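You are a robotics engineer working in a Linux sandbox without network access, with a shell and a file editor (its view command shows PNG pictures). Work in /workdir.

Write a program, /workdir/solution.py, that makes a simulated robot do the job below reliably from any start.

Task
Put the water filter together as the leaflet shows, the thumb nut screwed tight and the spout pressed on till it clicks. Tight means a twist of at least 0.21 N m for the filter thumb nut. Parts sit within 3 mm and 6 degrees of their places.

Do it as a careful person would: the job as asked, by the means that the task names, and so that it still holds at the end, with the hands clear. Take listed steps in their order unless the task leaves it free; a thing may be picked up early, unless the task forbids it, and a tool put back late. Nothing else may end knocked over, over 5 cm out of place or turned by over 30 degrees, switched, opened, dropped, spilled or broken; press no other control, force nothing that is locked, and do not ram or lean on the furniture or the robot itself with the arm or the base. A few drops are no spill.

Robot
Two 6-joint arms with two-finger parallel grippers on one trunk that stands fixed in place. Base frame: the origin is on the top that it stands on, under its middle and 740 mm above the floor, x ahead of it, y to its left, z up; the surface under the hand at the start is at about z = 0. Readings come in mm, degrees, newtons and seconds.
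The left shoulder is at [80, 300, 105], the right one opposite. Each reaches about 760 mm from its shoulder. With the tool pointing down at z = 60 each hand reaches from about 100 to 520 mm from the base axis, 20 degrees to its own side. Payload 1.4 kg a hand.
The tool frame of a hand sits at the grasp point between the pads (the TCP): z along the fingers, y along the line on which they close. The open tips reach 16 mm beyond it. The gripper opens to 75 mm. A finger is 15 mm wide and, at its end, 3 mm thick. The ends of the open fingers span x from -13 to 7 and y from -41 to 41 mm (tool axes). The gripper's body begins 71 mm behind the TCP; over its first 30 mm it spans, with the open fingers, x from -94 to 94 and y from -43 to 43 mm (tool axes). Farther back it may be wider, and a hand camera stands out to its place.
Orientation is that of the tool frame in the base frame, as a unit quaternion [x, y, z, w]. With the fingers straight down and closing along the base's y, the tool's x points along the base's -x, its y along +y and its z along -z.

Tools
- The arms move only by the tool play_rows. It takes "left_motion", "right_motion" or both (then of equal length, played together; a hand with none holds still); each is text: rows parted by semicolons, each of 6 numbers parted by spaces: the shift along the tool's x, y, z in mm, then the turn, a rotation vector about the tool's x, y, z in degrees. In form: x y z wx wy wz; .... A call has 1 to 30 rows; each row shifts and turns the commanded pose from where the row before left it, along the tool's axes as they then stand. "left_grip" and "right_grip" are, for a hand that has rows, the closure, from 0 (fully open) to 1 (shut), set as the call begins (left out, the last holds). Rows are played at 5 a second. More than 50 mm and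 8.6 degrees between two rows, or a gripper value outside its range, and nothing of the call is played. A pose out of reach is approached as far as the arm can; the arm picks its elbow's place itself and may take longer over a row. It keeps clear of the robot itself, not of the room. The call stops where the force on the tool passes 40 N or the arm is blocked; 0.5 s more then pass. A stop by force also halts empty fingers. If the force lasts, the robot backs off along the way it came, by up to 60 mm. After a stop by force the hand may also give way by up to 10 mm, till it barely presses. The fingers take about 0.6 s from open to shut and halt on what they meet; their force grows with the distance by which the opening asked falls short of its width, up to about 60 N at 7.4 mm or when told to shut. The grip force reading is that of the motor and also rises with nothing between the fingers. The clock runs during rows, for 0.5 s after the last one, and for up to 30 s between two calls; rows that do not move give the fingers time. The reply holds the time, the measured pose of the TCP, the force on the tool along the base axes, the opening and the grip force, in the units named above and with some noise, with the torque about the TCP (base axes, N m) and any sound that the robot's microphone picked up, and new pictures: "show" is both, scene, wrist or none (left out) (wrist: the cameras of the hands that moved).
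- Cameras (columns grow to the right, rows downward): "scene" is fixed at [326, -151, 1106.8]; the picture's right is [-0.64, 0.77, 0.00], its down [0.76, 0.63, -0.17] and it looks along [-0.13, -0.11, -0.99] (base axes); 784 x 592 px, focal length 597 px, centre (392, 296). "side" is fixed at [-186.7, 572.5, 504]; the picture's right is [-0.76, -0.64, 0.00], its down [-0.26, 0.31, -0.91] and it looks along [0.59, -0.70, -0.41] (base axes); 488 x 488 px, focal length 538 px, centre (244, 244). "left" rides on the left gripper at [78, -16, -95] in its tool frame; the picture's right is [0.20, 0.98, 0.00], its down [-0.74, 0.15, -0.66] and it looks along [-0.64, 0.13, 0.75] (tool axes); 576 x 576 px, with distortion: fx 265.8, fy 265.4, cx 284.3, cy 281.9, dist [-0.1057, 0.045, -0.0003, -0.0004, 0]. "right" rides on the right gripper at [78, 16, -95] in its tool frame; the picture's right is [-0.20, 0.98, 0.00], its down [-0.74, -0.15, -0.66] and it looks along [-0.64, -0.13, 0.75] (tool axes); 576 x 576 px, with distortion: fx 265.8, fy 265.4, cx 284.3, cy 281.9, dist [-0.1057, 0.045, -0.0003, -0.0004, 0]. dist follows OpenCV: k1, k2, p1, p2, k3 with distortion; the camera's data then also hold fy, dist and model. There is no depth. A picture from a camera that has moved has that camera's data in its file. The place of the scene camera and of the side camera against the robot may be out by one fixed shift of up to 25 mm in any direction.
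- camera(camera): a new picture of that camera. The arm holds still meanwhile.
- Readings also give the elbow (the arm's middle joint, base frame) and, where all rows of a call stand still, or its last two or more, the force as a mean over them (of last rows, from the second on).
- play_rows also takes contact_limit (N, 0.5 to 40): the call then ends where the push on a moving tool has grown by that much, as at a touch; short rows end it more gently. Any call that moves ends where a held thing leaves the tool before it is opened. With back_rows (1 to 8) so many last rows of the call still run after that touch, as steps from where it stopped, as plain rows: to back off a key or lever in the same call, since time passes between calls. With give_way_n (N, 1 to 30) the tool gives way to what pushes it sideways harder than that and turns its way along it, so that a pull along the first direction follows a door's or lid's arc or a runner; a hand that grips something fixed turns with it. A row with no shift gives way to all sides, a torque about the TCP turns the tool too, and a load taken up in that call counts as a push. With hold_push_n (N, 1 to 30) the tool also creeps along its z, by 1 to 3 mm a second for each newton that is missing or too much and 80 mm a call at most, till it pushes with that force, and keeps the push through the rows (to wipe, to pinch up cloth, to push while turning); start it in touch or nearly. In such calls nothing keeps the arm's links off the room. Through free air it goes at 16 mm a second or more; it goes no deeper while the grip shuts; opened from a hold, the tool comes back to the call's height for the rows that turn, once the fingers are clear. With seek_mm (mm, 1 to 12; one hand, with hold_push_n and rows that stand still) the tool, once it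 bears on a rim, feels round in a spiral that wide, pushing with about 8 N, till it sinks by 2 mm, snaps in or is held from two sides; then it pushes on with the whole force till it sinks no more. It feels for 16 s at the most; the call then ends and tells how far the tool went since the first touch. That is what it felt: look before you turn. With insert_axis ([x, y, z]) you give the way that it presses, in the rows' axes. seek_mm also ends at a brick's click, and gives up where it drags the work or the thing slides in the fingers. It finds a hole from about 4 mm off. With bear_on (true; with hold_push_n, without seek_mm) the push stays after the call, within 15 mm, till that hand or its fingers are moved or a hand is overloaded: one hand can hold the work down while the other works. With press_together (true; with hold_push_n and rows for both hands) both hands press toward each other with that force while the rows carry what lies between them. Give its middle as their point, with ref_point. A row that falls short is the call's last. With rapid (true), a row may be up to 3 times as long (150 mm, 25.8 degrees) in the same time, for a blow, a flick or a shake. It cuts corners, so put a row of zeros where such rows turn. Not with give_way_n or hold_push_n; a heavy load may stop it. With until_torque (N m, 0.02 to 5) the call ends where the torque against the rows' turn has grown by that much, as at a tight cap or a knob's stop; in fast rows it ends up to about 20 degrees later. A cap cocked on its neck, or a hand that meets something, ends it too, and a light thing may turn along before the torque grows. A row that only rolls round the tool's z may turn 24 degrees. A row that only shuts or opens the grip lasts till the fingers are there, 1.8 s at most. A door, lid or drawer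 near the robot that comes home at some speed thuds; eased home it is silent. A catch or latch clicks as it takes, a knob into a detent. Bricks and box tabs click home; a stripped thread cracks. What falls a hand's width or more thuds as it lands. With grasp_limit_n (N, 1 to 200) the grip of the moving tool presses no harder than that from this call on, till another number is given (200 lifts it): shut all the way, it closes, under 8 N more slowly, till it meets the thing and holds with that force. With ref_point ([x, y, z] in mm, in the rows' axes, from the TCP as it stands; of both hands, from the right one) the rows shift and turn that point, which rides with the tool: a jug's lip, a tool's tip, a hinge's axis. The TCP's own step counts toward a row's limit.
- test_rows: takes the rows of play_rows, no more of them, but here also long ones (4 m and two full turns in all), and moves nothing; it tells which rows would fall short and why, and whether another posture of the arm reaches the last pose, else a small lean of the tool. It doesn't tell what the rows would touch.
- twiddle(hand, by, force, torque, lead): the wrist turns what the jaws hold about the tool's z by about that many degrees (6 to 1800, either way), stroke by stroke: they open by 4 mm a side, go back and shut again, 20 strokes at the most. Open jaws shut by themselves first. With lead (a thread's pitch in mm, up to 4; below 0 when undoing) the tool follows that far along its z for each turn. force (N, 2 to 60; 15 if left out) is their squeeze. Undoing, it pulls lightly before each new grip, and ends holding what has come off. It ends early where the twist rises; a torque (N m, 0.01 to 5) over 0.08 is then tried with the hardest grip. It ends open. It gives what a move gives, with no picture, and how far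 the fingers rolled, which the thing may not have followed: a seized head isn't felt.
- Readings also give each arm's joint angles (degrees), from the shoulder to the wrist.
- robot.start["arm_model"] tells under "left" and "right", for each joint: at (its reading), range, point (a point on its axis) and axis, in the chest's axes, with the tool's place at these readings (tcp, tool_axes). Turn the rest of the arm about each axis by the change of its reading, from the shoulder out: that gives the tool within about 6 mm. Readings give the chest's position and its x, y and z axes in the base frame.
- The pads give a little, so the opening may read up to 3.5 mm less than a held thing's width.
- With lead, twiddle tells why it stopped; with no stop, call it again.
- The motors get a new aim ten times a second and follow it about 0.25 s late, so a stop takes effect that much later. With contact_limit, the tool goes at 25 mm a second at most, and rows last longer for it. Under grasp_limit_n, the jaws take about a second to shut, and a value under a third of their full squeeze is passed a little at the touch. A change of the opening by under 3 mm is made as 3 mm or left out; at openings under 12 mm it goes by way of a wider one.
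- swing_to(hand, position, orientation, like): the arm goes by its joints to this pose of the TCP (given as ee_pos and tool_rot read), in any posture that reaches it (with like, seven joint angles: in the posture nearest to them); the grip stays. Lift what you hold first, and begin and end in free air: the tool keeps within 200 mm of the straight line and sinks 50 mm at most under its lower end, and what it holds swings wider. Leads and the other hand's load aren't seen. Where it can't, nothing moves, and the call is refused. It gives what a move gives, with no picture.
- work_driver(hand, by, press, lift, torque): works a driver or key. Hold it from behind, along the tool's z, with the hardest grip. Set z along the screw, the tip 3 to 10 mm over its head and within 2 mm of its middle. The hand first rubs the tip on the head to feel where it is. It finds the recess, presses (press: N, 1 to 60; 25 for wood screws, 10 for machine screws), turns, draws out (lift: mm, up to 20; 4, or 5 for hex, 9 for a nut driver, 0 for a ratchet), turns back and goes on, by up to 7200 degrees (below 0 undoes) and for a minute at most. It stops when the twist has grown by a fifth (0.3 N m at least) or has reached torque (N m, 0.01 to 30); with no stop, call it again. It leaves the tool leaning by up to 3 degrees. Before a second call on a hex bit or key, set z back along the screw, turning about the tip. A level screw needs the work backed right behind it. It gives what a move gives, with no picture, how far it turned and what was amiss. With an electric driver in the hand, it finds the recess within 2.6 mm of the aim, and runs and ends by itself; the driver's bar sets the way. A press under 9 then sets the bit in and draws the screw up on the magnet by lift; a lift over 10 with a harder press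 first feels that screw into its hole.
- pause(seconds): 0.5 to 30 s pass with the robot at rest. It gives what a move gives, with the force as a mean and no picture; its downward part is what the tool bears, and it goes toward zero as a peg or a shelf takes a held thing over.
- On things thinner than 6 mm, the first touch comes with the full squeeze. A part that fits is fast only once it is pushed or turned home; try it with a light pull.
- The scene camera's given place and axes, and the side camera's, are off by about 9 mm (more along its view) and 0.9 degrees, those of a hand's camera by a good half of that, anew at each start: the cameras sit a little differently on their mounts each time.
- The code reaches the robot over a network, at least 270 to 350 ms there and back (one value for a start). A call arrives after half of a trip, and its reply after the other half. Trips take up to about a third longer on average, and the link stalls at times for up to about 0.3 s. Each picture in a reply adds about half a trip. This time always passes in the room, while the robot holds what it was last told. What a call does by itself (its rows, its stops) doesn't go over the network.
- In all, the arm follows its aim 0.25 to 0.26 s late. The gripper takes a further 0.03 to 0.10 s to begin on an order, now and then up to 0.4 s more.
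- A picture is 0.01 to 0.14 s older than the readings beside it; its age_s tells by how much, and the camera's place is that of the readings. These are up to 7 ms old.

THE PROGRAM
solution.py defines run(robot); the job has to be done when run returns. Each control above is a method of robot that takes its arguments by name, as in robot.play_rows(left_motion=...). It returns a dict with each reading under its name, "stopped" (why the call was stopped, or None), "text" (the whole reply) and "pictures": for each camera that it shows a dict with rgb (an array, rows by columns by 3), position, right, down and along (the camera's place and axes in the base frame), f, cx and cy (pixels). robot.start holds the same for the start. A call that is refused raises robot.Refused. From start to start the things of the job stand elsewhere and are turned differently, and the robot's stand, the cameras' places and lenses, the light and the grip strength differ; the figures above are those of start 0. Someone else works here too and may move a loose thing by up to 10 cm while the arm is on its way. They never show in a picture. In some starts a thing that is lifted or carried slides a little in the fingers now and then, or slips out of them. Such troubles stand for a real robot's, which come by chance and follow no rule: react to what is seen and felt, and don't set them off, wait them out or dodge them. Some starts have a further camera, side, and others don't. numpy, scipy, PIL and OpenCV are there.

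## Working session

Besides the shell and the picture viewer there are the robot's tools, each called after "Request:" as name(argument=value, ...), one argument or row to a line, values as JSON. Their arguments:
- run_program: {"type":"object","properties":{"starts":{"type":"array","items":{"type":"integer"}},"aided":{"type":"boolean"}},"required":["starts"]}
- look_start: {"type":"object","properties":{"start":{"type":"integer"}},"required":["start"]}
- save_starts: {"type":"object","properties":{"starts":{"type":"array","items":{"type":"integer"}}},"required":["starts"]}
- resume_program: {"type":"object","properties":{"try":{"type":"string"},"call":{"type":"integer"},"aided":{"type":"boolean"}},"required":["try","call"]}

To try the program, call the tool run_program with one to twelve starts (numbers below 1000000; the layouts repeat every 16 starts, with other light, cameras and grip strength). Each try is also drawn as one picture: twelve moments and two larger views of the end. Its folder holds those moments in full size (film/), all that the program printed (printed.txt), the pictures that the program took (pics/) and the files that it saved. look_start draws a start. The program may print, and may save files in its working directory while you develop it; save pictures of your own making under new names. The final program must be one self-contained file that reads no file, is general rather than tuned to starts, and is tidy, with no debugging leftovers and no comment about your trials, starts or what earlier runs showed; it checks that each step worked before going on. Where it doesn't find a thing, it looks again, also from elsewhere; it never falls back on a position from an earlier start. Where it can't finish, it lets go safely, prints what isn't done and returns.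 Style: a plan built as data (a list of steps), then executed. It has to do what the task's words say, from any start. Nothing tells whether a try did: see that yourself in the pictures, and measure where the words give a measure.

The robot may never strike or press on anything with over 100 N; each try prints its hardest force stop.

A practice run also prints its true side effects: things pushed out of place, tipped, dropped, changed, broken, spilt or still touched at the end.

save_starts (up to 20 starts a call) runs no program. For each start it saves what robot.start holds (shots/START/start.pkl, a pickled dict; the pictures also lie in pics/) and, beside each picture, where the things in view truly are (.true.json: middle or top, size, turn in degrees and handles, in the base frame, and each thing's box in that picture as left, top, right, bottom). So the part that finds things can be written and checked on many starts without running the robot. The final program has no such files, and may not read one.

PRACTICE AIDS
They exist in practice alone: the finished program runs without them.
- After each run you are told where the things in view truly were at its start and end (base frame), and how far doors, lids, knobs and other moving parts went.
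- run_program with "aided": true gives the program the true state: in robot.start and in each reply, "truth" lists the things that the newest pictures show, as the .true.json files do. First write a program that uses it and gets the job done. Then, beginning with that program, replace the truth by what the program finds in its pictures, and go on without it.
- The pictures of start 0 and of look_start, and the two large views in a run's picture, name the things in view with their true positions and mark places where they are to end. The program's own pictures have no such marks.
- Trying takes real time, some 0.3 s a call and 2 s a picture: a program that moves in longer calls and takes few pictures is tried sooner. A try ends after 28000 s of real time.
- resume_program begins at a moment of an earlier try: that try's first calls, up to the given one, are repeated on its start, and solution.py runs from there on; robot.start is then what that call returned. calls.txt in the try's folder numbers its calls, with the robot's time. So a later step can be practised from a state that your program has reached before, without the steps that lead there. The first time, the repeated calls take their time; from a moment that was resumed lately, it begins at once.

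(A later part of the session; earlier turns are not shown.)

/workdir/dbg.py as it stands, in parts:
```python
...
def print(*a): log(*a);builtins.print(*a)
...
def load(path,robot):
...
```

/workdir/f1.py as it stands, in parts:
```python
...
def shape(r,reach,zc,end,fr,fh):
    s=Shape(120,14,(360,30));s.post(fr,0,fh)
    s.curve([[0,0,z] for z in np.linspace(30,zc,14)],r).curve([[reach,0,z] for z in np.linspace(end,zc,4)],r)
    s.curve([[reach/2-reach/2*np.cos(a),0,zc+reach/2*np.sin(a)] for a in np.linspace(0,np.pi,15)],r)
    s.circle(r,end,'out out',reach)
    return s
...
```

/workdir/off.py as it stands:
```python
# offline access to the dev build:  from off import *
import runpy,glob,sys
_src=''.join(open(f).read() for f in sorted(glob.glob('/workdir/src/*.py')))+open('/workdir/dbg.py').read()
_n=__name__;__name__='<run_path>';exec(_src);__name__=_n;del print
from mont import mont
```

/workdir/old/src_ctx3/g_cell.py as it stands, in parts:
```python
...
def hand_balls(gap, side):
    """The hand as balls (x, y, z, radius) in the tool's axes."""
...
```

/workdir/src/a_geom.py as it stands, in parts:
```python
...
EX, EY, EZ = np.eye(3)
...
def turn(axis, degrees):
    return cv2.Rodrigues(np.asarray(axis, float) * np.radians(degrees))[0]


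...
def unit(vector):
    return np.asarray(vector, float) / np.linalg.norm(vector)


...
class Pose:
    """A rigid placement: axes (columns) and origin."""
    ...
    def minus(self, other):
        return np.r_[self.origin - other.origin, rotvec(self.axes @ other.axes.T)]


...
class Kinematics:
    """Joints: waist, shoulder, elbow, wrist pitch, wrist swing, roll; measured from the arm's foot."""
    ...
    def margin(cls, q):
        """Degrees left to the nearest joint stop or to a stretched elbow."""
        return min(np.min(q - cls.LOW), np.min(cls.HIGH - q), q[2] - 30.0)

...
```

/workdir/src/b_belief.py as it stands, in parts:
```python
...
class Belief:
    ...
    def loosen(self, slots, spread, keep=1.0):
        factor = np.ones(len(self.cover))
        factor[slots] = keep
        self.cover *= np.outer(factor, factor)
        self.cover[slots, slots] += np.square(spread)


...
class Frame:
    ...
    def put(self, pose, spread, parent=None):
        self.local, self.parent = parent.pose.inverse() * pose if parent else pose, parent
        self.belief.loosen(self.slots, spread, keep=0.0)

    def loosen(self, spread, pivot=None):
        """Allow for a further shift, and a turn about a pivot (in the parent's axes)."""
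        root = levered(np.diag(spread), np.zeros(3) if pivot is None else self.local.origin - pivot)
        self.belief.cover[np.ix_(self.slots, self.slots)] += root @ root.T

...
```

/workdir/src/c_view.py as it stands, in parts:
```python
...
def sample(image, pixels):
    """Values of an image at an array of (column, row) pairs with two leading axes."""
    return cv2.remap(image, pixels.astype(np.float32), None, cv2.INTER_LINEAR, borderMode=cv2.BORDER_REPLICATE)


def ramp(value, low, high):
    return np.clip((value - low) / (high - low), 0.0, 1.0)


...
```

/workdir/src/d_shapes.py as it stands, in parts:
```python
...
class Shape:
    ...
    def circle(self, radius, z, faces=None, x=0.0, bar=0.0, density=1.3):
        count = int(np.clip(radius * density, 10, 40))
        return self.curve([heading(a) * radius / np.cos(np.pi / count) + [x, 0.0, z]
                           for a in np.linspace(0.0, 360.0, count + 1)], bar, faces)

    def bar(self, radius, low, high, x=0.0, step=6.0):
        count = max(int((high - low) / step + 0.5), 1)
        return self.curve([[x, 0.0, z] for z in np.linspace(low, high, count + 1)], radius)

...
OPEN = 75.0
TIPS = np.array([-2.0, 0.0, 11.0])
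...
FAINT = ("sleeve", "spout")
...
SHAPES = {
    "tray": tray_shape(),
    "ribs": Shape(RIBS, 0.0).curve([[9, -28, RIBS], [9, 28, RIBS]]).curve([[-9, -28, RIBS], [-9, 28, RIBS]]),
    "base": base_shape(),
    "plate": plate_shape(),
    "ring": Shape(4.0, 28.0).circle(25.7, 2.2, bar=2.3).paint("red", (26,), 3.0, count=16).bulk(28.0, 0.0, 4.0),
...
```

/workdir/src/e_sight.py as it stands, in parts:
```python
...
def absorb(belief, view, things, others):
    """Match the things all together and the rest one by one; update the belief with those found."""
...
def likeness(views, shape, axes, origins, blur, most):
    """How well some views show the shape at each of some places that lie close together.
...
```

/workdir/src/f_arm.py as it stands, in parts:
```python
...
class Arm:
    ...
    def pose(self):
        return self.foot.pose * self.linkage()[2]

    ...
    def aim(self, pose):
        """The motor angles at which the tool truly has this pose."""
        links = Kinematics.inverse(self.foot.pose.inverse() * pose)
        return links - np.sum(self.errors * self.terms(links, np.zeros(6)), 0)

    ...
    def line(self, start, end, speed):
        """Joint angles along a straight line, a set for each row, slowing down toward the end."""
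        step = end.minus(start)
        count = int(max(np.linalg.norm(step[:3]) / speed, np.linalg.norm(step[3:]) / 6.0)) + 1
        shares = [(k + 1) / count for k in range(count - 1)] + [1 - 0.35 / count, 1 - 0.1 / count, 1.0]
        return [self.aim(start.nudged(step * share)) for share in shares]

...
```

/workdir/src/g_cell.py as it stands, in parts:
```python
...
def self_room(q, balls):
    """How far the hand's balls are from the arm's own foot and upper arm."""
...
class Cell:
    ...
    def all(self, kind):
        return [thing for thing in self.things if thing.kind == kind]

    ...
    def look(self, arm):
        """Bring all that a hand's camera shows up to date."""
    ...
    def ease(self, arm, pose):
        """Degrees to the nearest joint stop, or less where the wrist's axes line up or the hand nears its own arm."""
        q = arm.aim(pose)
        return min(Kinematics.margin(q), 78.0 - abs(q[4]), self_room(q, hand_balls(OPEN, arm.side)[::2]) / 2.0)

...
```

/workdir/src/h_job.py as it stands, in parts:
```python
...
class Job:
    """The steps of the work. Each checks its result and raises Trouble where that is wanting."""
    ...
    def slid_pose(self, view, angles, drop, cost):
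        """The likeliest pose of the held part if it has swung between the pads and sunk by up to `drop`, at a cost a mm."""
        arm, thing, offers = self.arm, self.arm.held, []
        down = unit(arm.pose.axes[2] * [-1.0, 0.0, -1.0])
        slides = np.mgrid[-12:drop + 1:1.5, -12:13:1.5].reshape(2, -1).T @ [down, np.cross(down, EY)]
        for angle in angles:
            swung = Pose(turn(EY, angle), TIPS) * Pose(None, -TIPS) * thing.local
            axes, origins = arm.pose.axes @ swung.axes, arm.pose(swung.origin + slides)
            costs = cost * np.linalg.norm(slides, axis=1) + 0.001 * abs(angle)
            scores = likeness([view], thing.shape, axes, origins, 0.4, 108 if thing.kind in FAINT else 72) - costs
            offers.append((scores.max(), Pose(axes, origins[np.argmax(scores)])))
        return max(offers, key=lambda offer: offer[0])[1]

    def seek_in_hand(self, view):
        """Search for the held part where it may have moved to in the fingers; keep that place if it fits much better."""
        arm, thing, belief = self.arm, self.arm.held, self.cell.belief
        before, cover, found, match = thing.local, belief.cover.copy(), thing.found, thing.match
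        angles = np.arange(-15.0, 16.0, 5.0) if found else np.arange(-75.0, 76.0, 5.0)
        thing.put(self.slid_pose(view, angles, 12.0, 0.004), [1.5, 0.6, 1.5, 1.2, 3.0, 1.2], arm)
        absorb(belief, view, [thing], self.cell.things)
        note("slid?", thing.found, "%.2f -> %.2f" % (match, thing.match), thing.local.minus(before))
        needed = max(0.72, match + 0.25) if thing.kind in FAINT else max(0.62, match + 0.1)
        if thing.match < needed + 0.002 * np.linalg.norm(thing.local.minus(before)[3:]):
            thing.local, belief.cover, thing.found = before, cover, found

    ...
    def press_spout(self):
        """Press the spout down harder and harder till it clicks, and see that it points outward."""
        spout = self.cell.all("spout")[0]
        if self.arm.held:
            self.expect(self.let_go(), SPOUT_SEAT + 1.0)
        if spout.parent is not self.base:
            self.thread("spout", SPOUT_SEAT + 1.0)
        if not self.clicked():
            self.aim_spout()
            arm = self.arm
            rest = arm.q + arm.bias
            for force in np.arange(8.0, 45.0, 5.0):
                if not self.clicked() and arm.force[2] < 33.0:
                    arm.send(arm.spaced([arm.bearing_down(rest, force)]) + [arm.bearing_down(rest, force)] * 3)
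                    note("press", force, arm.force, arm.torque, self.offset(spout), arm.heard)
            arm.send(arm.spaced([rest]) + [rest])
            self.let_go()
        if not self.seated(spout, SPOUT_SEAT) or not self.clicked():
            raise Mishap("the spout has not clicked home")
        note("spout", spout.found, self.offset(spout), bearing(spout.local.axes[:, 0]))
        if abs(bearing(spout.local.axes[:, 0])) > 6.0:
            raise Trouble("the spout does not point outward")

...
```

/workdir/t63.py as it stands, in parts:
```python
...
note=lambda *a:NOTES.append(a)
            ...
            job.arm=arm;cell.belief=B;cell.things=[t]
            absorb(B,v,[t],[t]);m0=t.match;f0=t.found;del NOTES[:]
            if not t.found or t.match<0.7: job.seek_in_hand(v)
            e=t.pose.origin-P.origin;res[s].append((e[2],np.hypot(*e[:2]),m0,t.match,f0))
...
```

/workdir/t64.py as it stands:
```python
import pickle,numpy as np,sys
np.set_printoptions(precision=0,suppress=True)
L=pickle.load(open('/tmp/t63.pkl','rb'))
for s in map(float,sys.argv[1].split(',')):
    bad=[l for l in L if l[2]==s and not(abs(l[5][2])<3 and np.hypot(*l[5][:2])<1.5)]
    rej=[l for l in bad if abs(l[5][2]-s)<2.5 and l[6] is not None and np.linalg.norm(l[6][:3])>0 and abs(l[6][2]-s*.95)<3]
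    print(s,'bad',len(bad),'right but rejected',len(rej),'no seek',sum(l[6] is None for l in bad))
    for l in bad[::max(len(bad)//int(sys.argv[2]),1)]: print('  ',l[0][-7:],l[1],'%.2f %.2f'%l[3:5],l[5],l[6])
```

View /workdir/v/a.png

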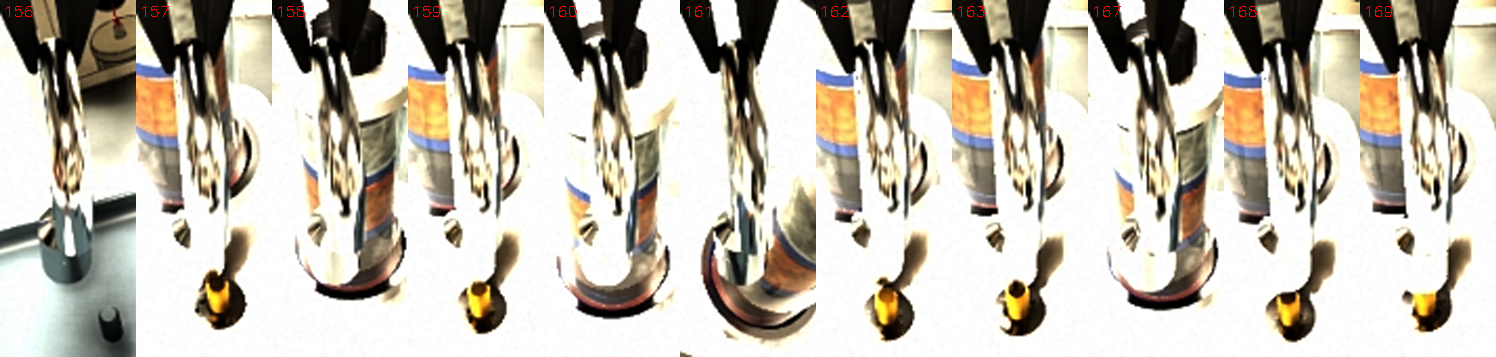

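```bash
cd /workdir && cat > h1.py <<'EOF'
import os
PS=eval(os.environ.get('PS','{}'))
def slid_pose(self, view, angles, drop, cost):
    arm, thing, offers = self.arm, self.arm.held, []
    down = unit(arm.pose.axes[2] * [-1.0, 0.0, -1.0])
    grid = np.mgrid[-12:drop + 1:1.5, -12:13:1.5].reshape(2, -1).T
    slides = grid @ [down, np.cross(down, EY)]
    for angle in angles:
        swung = Pose(turn(EY, angle), TIPS) * Pose(None, -TIPS) * PRIOR[0]
        axes, origins = arm.pose.axes @ swung.axes, arm.pose(swung.origin + slides)
        costs = np.abs(grid) @ [PS.get('cs',.002), PS.get('cl',.015)] + PS.get('ca',.03) * abs(angle)**.33
        scores = likeness([view], thing.shape, axes, origins, PS.get('blur',.4), 108 if thing.kind in FAINT else 72) - costs
        offers.append((scores.max(), Pose(axes, origins[np.argmax(scores)])))
    return max(offers, key=lambda offer: offer[0])[1]
def seek_in_hand(self, view):
    arm, thing, belief = self.arm, self.arm.held, self.cell.belief
    before, cover, found, match = thing.local, belief.cover.copy(), thing.found, thing.match
    angles = np.arange(-15.0, 16.0, 5.0) if found else np.arange(-75.0, 76.0, 5.0)
    thing.put(self.slid_pose(view, angles, 24.0, 0.004), [1.5, 0.6, 1.5, 1.2, PS.get('sw',1.0), 1.2], arm)
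    absorb(belief, view, [thing], self.cell.things)
    note("slid?", thing.found, "%.2f -> %.2f" % (match, thing.match), thing.local.minus(before))
    needed = max(PS.get('least',.6), match + PS.get('gain',.1))
    if thing.match < needed + 0.002 * np.linalg.norm(thing.local.minus(before)[3:]):
        thing.local, belief.cover, thing.found = before, cover, found
Job.slid_pose,Job.seek_in_hand=slid_pose,seek_in_hand
if PS.get('tip'):
    for _ in range(PS['tip']): SHAPES['spout'].circle(3.7, 87.5, "out down", 40.4).bar(3.7, 88.0, 96.0, 40.4)
EOF
sed -i 's/            absorb(B,v,\[t\],\[t\]);m0/            PRIOR=[t.local];absorb(B,v,[t],[t]);m0/' t63.py; sed 's/t63.pkl/t63n.pkl/' t63.py > t63n.py
export OMP_NUM_THREADS=1; PS="{}" python3 t63.py spout 13 0,5,9,14,19 '0[34][1-9]_*' "exec(open('h1.py').read())" > /tmp/a.txt & PS="dict(tip=2)" python3 t63n.py spout 13 0,5,9,14,19 '0[34][1-9]_*' "exec(open('h1.py').read())" > /tmp/b.txt; wait; cat /tmp/a.txt /tmp/b.txt; python3 t64.py 0,14 12
```

```text
0.0 87 recovered 0.94 m0 [60. 76. 86.] m1 [62. 77. 86.] found0 0.92 xy [0.1 0.3]
5.0 87 recovered 0.52 m0 [50. 61. 70.] m1 [60. 75. 85.] found0 0.78 xy [0.6 3.1]
9.0 87 recovered 0.72 m0 [35. 49. 60.] m1 [59. 77. 87.] found0 0.32 xy [0.3 1.9]
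14.0 87 recovered 0.70 m0 [32. 41. 50.] m1 [56. 77. 87.] found0 0.03 xy [0.5 2. ]
19.0 87 recovered 0.71 m0 [32. 47. 54.] m1 [56. 77. 86.] found0 0.16 xy [0.5 2.2]
0.0 87 recovered 0.97 m0 [55. 77. 86.] m1 [63. 77. 86.] found0 0.91 xy [0.1 0.5]
5.0 87 recovered 0.54 m0 [48. 61. 74.] m1 [60. 77. 87.] found0 0.74 xy [0.8 2.7]
9.0 87 recovered 0.70 m0 [37. 49. 60.] m1 [62. 77. 87.] found0 0.36 xy [0.4 2.4]
14.0 87 recovered 0.68 m0 [32. 43. 52.] m1 [61. 78. 87.] found0 0.05 xy [0.6 2.4]
19.0 87 recovered 0.63 m0 [31. 48. 59.] m1 [53. 79. 86.] found0 0.24 xy [0.6 2.4]
0.0 bad 5 right but rejected 1 no seek 0
   start50 101 0.47 0.68 [ 0. -1. -4.] [ 1. -1.  4.  0. -1.  1.]
   tart108 131 0.59 0.61 [ 2. -2.  1.] [ 1. -0. -5. -1. -0.  1.]
   tart108 132 0.61 0.76 [-2.  1.  7.] [ 2. -0. -8.  1.  0.  0.]
   tart200 104 0.68 0.68 [1. 2. 0.] [ 1.  0. -3. -0. -0.  0.]
   start77 158 0.52 0.66 [  7.   3. -12.] [-3.  0. 14.  0. -5.  1.]
14.0 bad 26 right but rejected 6 no seek 0
   start33 100 0.31 0.84 [-3.  0.  4.] [ 8. -1.  7.  0. -1.  1.]
   start40 106 0.41 0.72 [-2.  1.  4.] [ 5. -1.  9.  0. -0.  1.]
   start43 109 0.42 0.78 [ 5. -7. -9.] [ 6. -1. 24.  1. -6. -0.]
   tart119 109 0.43 0.58 [ 0.  0. 14.] [ 4.  0. 14. -0.  0. -1.]
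   start45 108 0.35 0.72 [-3.  1.  6.] [ 6. -1.  6.  0. -1.  1.]
   start50 101 0.36 0.54 [-0.  0. 14.] [ 6.  0. 17. -0. -0. -0.]
   tart103 154 0.30 0.37 [-0.  0. 14.] [ 9.  0. 22. -0.  0.  0.]
   tart103 156 0.48 0.46 [-0. -0. 14.] [-2.  0. 22. -0. -0.  0.]
   tart108 132 0.65 0.77 [-1. -0. 10.] [-0. -1.  3.  3. -0. -0.]
   start48 107 0.32 0.92 [ 1.  2. -2.] [ 9. -0. 13.  1.  0. -0.]
   start59 103 0.42 0.60 [ 0. -0. 14.] [ 7.  0. 22.  0. -5. -1.]
   tart222 110 0.29 0.77 [-1. -2.  3.] [ 5. -0. 10. -1.  0.  0.]
   start77 157 0.38 0.40 [ 0. -0. 14.] [-12.  -0.   8.   0. -10.  -0.]
```

```bash
cd /workdir && python3 ed.py <<'EOF'
@@ src/h_job.py
        thing.loosen(np.array([0.5, 0.2, 0.5, 0.4, 1.5, 0.4]) * (0.4 if thing.kind in FAINT else 1.0), TIPS)
        view = self.cell.look(arm)
==>
        thing.loosen(np.array([0.5, 0.2, 0.5, 0.4, 1.5, 0.4]) * (0.4 if thing.kind in FAINT else 1.0), TIPS)
        held, view = thing.local, self.cell.look(arm)
@@ src/h_job.py
            self.seek_in_hand(view)
==>
            self.seek_in_hand(view, held)
@@ src/h_job.py
    def slid_pose(self, view, angles, drop, cost):
        """The likeliest pose of the held part if it has swung between the pads and sunk by up to `drop`, at a cost a mm."""
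        arm, thing, offers = self.arm, self.arm.held, []
        down = unit(arm.pose.axes[2] * [-1.0, 0.0, -1.0])
        slides = np.mgrid[-12:drop + 1:1.5, -12:13:1.5].reshape(2, -1).T @ [down, np.cross(down, EY)]
        for angle in angles:
            swung = Pose(turn(EY, angle), TIPS) * Pose(None, -TIPS) * thing.local
            axes, origins = arm.pose.axes @ swung.axes, arm.pose(swung.origin + slides)
            costs = cost * np.linalg.norm(slides, axis=1) + 0.001 * abs(angle)
==>
    def slid_pose(self, view, held, angles, rates):
        """The likeliest pose of a part that has moved between the pads from where it was `held`.

        `rates` are the costs of a millimetre down, of one across, and of any swing at all.
        """
        arm, thing, offers = self.arm, self.arm.held, []
        down = unit(arm.pose.axes[2] * [-1.0, 0.0, -1.0])
        slides = np.mgrid[-12:max(13.0, 0.22 * thing.shape.height):1.5, -12:13:1.5].reshape(2, -1).T
        for angle in angles:
            swung = Pose(turn(EY, angle), TIPS) * Pose(None, -TIPS) * held
            axes, origins = arm.pose.axes @ swung.axes, arm.pose(swung.origin + slides @ [down, np.cross(down, EY)])
            costs = np.linalg.norm(slides * rates[:2], axis=1) + rates[2] * (angle != 0.0) + 0.001 * abs(angle)
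@@ src/h_job.py
    def seek_in_hand(self, view):
==>
    def seek_in_hand(self, view, held):
@@ src/h_job.py
        thing.put(self.slid_pose(view, angles, 12.0, 0.004), [1.5, 0.6, 1.5, 1.2, 3.0, 1.2], arm)
==>
        rates, swing = ((0.002, 0.015, 0.045), 1.0) if thing.kind in FAINT else ((0.004, 0.004, 0.0), 3.0)
        thing.put(self.slid_pose(view, held, angles, rates), [1.5, 0.6, 1.5, 1.2, swing, 1.2], arm)
@@ src/h_job.py
        arm.held.put(self.slid_pose(self.cell.look(arm), np.arange(-45.0, 46.0, 3.0), 27.0, 0.001), np.ones(6), arm)
==>
        pose = self.slid_pose(self.cell.look(arm), arm.held.local, np.arange(-45.0, 46.0, 3.0), (0.001, 0.001, 0.0))
        arm.held.put(pose, np.ones(6), arm)
@@ src/g_cell.py
        """Degrees to the nearest joint stop, or less where the wrist's axes line up or the hand nears its own arm."""
        q = arm.aim(pose)
        return min(Kinematics.margin(q), 78.0 - abs(q[4]), self_room(q, hand_balls(OPEN, arm.side)[::2]) / 2.0)
==>
        """Degrees to the nearest joint stop, or less where the wrist's axes line up or the arm nears the trunk or itself."""
        q = arm.aim(pose)
        return min(Kinematics.margin(q), 78.0 - abs(q[4]), 91.0 + arm.side * q[0], self_room(q, hand_balls(OPEN, arm.side)[::2]) / 2.0)
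@@ src/c_view.py
        self.open = np.pad(np.ones(np.array(self.rgb.shape[:2]) - 8, np.float32), 4)
==>
        self.open = np.pad(np.ones(np.array(self.rgb.shape[:2]) - 8, np.float32), 4)
        self.burnt = cv2.erode(np.float32(self.smooth.min(2) > 246.0), np.ones((3, 3), np.uint8))
@@ src/c_view.py
        return np.average(self.smooth.min(2) > 246.0, weights=self.open)
==>
        return np.average(self.burnt, weights=self.open)
@@ src/e_sight.py
            line.thing.match = np.mean((np.abs(offset) < 1.2 * spread) * ramp(weight, 0.2, 0.6))
==>
            telling = 1.0 - 0.75 * sample(view.burnt, line.pixels[None])[0]
            line.thing.match = np.average((np.abs(offset) < 1.2 * spread) * ramp(weight, 0.2, 0.6), weights=telling)
EOF
sed -i 's/job.seek_in_hand(v)/job.seek_in_hand(v,PRIOR[0])/' t63.py; sed 's/t63.pkl/t63n.pkl/' t63.py > t63n.py
export OMP_NUM_THREADS=1; python3 t63.py spout 13 0,5,9,14,19 '0[34][1-9]_*' > /tmp/a.txt & python3 t63n.py sleeve 8 0,10,19 '0[34][1-9]_*' > /tmp/b.txt; wait; cat /tmp/a.txt /tmp/b.txt; python3 t64.py 0 12; python3 - <<'EOF'
import pickle,numpy as np
np.set_printoptions(precision=0,suppress=True)
for f in ('/tmp/t63.pkl','/tmp/t63n.pkl'):
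    L=pickle.load(open(f,'rb'))
    print([ '%s/%s %.2f>%.2f %s'%(l[0][-3:],l[1],l[3],l[4],l[6][[0,2,4]]) for l in L if l[2]==0 and l[6] is not None and l[4]>l[3]+.08])
    for s in sorted({l[2] for l in L})[1:]:
        g=np.array([(l[3],l[4]) for l in L if l[2]==s and l[6] is not None])
        print(s,[round(np.mean(g[:,1]>=np.maximum(a,g[:,0]+b)),2) for a,b in ((.72,.25),(.68,.22),(.65,.2),(.6,.2),(.6,.1))])
EOF
```

```text
0.0 87 recovered 0.98 m0 [60. 77. 86.] m1 [65. 78. 86.] found0 0.93 xy [0.  0.2]
5.0 87 recovered 0.11 m0 [51. 61. 70.] m1 [59. 75. 85.] found0 0.82 xy [2.6 3.2]
9.0 87 recovered 0.38 m0 [36. 49. 60.] m1 [57. 78. 86.] found0 0.34 xy [0.4 4.6]
14.0 87 recovered 0.49 m0 [32. 41. 50.] m1 [57. 77. 87.] found0 0.05 xy [0.5 2.2]
19.0 87 recovered 0.45 m0 [32. 47. 56.] m1 [54. 78. 86.] found0 0.17 xy [0.9 2.6]
0.0 96 recovered 1.00 m0 [43. 59. 76.] m1 [39. 61. 76.] found0 0.90 xy [0.1 0.3]
10.0 96 recovered 0.06 m0 [31. 41. 50.] m1 [38. 57. 72.] found0 0.32 xy [0.  0.5]
19.0 96 recovered 0.03 m0 [28. 40. 50.] m1 [38. 58. 72.] found0 0.18 xy [0.  0.2]
0.0 bad 2 right but rejected 0 no seek 1
   tart108 131 0.59 0.61 [ 2. -2.  1.] [ 1. -0. -5. -1. -0.  1.]
   tart200 104 0.75 0.75 [1. 2. 0.] None
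['t20/104 0.70>0.79 [ 0. -1.  0.]', 't50/101 0.47>0.68 [ 1.  4. -1.]', '108/132 0.61>0.76 [ 2. -8.  0.]', '108/133 0.47>0.61 [ 1. -0.  2.]', '222/110 0.64>0.78 [ 0. -1.  0.]', 't77/158 0.58>0.74 [-3. 14. -5.]']
5.0 [np.float64(0.13), np.float64(0.22), np.float64(0.28), np.float64(0.28), np.float64(0.72)]
9.0 [np.float64(0.45), np.float64(0.63), np.float64(0.69), np.float64(0.73), np.float64(0.86)]
14.0 [np.float64(0.67), np.float64(0.79), np.float64(0.82), np.float64(0.84), np.float64(0.87)]
19.0 [np.float64(0.59), np.float64(0.67), np.float64(0.73), np.float64(0.73), np.float64(0.88)]
['t32/62 0.42>0.63 [-0. -5.  0.]', 't33/60 0.56>0.67 [-2.  1. -0.]', 't35/58 0.52>0.64 [-3. -4. -0.]', 't35/59 0.61>0.70 [-0.  0.  0.]', 't35/60 0.65>0.78 [-0.  0.  0.]', 't40/64 0.43>0.52 [-3. -8.  0.]', 't42/60 0.57>0.73 [ 0. -2. -0.]', '111/60 0.49>0.60 [0. 0. 0.]', '119/66 0.48>0.59 [0. 0. 0.]', 't20/58 0.56>0.66 [0. 2. 0.]', 't20/59 0.41>0.52 [-4. -9.  0.]', 't20/60 0.56>0.69 [ 1.  1. -0.]', 't38/61 0.38>0.56 [-5.  1. -0.]', 't45/67 0.50>0.60 [-4. -8.  0.]', 't46/65 0.54>0.65 [0. 1. 0.]', 't47/60 0.43>0.55 [-3. -5.  0.]', '101/84 0.49>0.60 [-4.  6. -0.]', 't48/59 0.45>0.66 [ 0. -5.  0.]', '200/62 0.41>0.72 [ 1. -9.  5.]', 't77/65 0.44>0.63 [ 1.  2. -0.]', 't77/66 0.38>0.47 [ 1.  1. -0.]', 't77/67 0.47>0.73 [0. 1. 0.]']
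10.0 [np.float64(0.09), np.float64(0.2), np.float64(0.3), np.float64(0.36), np.float64(0.43)]
19.0 [np.float64(0.08), np.float64(0.19), np.float64(0.27), np.float64(0.34), np.float64(0.44)]
```

```bash
cd /workdir && ls && wc -l src/*.py && diff -r old/src_ctx11a src | head -300
```

```text
D.pkl
D3_0.5.pkl
D3_1.0.pkl
D3_1.5.pkl
D3_1.6.pkl
D3_2.2.pkl
b3.py
bund.py
bund2.py
cams.pkl
crop.py
dbg.py
dev.py
dims.py
disc_cases.pkl
e1.py
e2.py
ed.py
errm.py
exp1.py
exp2.py
exp3.py
f1.py
fing.pkl
fing.py
fing2.pkl
fing2.py
fingm.py
h1.py
j2.py
j3.py
j4.py
j5.py
j6.py
j7.py
jt.py
k1.py
k2.py
kin.py
lint.py
log.txt
m2.py
mk.sh
mkfinal.py
mock.py
mock2.py
mont.py
off.py
old
pics
poses.pkl
r1.py
replay.py
rp.py
runs
shots
solution.py
src
start0
sub.py
t1.py
t10.py
t11.py
t12.py
t13.py
t14.py
t15.py
t16.py
t17.py
t18.py
t19.py
t2.py
t20.py
t21.py
t22.pkl
t22.py
t23.py
t24.py
t25.py
t26.py
t27.py
t28.py
t29.py
t3.py
t30.py
t30a.pkl
t30b.pkl
t31.py
t32.py
t33.py
t34.py
t35.py
t36.py
t37.py
t38.py
t39.py
t4.py
t40.py
t41.py
t42.py
t43.py
t44.py
t45.py
t46.py
t47.py
t48.py
t49.py
t5.py
t50.py
t51.py
t52.py
t53.py
t54.py
t55.py
t56.py
t57.py
t58.py
t59.py
t6.py
t60.py
t61.py
t62.py
t63.py
t63n.py
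t64.py
t7.py
t8.py
t9.py
v
x1.py
x10.py
x2.py
x3.py
x4.py
x5.py
x6.py
x7.py
x8.py
x9.py
xf.py
xr.py
xs.py
zoom.py
   151 src/a_geom.py
    63 src/b_belief.py
   120 src/c_view.py
   210 src/d_shapes.py
   234 src/e_sight.py
   233 src/f_arm.py
   334 src/g_cell.py
   680 src/h_job.py
    48 src/i_plan.py
  2073 total
diff -r old/src_ctx11a/c_view.py src/c_view.py
30a31
>         self.burnt = cv2.erode(np.float32(self.smooth.min(2) > 246.0), np.ones((3, 3), np.uint8))
48a50,53
> 
>     def glare(self):
>         """The share of the picture that is burnt out to plain white."""
>         return np.average(self.burnt, weights=self.open)
diff -r old/src_ctx11a/e_sight.py src/e_sight.py
108c108,109
<             line.thing.match = np.mean((np.abs(offset) < 1.2 * spread) * ramp(weight, 0.2, 0.6))
---
>             telling = 1.0 - 0.75 * sample(view.burnt, line.pixels[None])[0]
>             line.thing.match = np.average((np.abs(offset) < 1.2 * spread) * ramp(weight, 0.2, 0.6), weights=telling)
diff -r old/src_ctx11a/f_arm.py src/f_arm.py
34c34,39
<         self.held, self.other, self.finger_looks, self.parked, self.heard = None, None, 0, False, ""
---
>         self.held, self.other, self.parked, self.heard = None, None, False, ""
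>         self.finger_looks, self.glare = 0, 0.0
> 
>     def dazzled(self):
>         """Whether its camera is so overexposed that white things hardly show."""
>         return self.glare > 0.2
diff -r old/src_ctx11a/g_cell.py src/g_cell.py
71a72
>         arm.glare += 0.3 * (view.glare() - arm.glare)
242c243
<         """Degrees to the nearest joint stop, or less where the wrist's axes line up or the hand nears its own arm."""
---
>         """Degrees to the nearest joint stop, or less where the wrist's axes line up or the arm nears the trunk or itself."""
244c245
<         return min(Kinematics.margin(q), 78.0 - abs(q[4]), self_room(q, hand_balls(OPEN, arm.side)[::2]) / 2.0)
---
>         return min(Kinematics.margin(q), 78.0 - abs(q[4]), 91.0 + arm.side * q[0], self_room(q, hand_balls(OPEN, arm.side)[::2]) / 2.0)
324,325c325,329
<         """Look down at a point, with a hand that is busy or else with the one that suits best."""
<         for arm in [arm] if arm else sorted(self.arms, key=lambda arm: abs(np.linalg.norm(point - arm.stand) - 400.0)):
---
>         """Look down at a point with a given hand, unless it is empty and dazzled, or else with the one that suits best."""
>         arms = sorted(self.arms, key=lambda each: abs(np.linalg.norm(point - each.stand) - 400.0))
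>         if arm:
>             arms = [arm] if arm.held else sorted((arm, arm.other), key=Arm.dazzled)
>         for arm in arms:
diff -r old/src_ctx11a/h_job.py src/h_job.py
228c228
<         view = self.cell.look(arm)
---
>         held, view = thing.local, self.cell.look(arm)
232c232
<             self.seek_in_hand(view)
---
>             self.seek_in_hand(view, held)
237,238c237,241
<     def slid_pose(self, view, angles, drop, cost):
<         """The likeliest pose of the held part if it has swung between the pads and sunk by up to `drop`, at a cost a mm."""
---
>     def slid_pose(self, view, held, angles, rates):
>         """The likeliest pose of a part that has moved between the pads from where it was `held`.
> 
>         `rates` are the costs of a millimetre down, of one across, and of any swing at all.
>         """
241c244
<         slides = np.mgrid[-12:drop + 1:1.5, -12:13:1.5].reshape(2, -1).T @ [down, np.cross(down, EY)]
---
>         slides = np.mgrid[-12:max(13.0, 0.22 * thing.shape.height):1.5, -12:13:1.5].reshape(2, -1).T
243,245c246,248
<             swung = Pose(turn(EY, angle), TIPS) * Pose(None, -TIPS) * thing.local
<             axes, origins = arm.pose.axes @ swung.axes, arm.pose(swung.origin + slides)
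<             costs = cost * np.linalg.norm(slides, axis=1) + 0.001 * abs(angle)
---
>             swung = Pose(turn(EY, angle), TIPS) * Pose(None, -TIPS) * held
>             axes, origins = arm.pose.axes @ swung.axes, arm.pose(swung.origin + slides @ [down, np.cross(down, EY)])
>             costs = np.linalg.norm(slides * rates[:2], axis=1) + rates[2] * (angle != 0.0) + 0.001 * abs(angle)
250c253
<     def seek_in_hand(self, view):
---
>     def seek_in_hand(self, view, held):
255c258,259
<         thing.put(self.slid_pose(view, angles, 12.0, 0.004), [1.5, 0.6, 1.5, 1.2, 3.0, 1.2], arm)
---
>         rates, swing = ((0.002, 0.015, 0.045), 1.0) if thing.kind in FAINT else ((0.004, 0.004, 0.0), 3.0)
>         thing.put(self.slid_pose(view, held, angles, rates), [1.5, 0.6, 1.5, 1.2, swing, 1.2], arm)
321c325
<         if seen > self.watch() and thing.kind not in FAINT:
---
>         if seen > self.watch() and thing.kind not in FAINT and not arm.dazzled():
394c398,399
<         arm.held.put(self.slid_pose(self.cell.look(arm), np.arange(-45.0, 46.0, 3.0), 27.0, 0.001), np.ones(6), arm)
---
>         pose = self.slid_pose(self.cell.look(arm), arm.held.local, np.arange(-45.0, 46.0, 3.0), (0.001, 0.001, 0.0))
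>         arm.held.put(pose, np.ones(6), arm)
433c438
<         for swing in (50.0, -50.0):
---
>         for swing, hand in ((50.0, arm), (-50.0, arm), (0.0, arm.other)):
436c441
<                 views += filter(None, [cell.inspect(thing.middle(), swing, arm)])
---
>                 views += filter(None, [cell.inspect(thing.middle(), swing, hand)])
```

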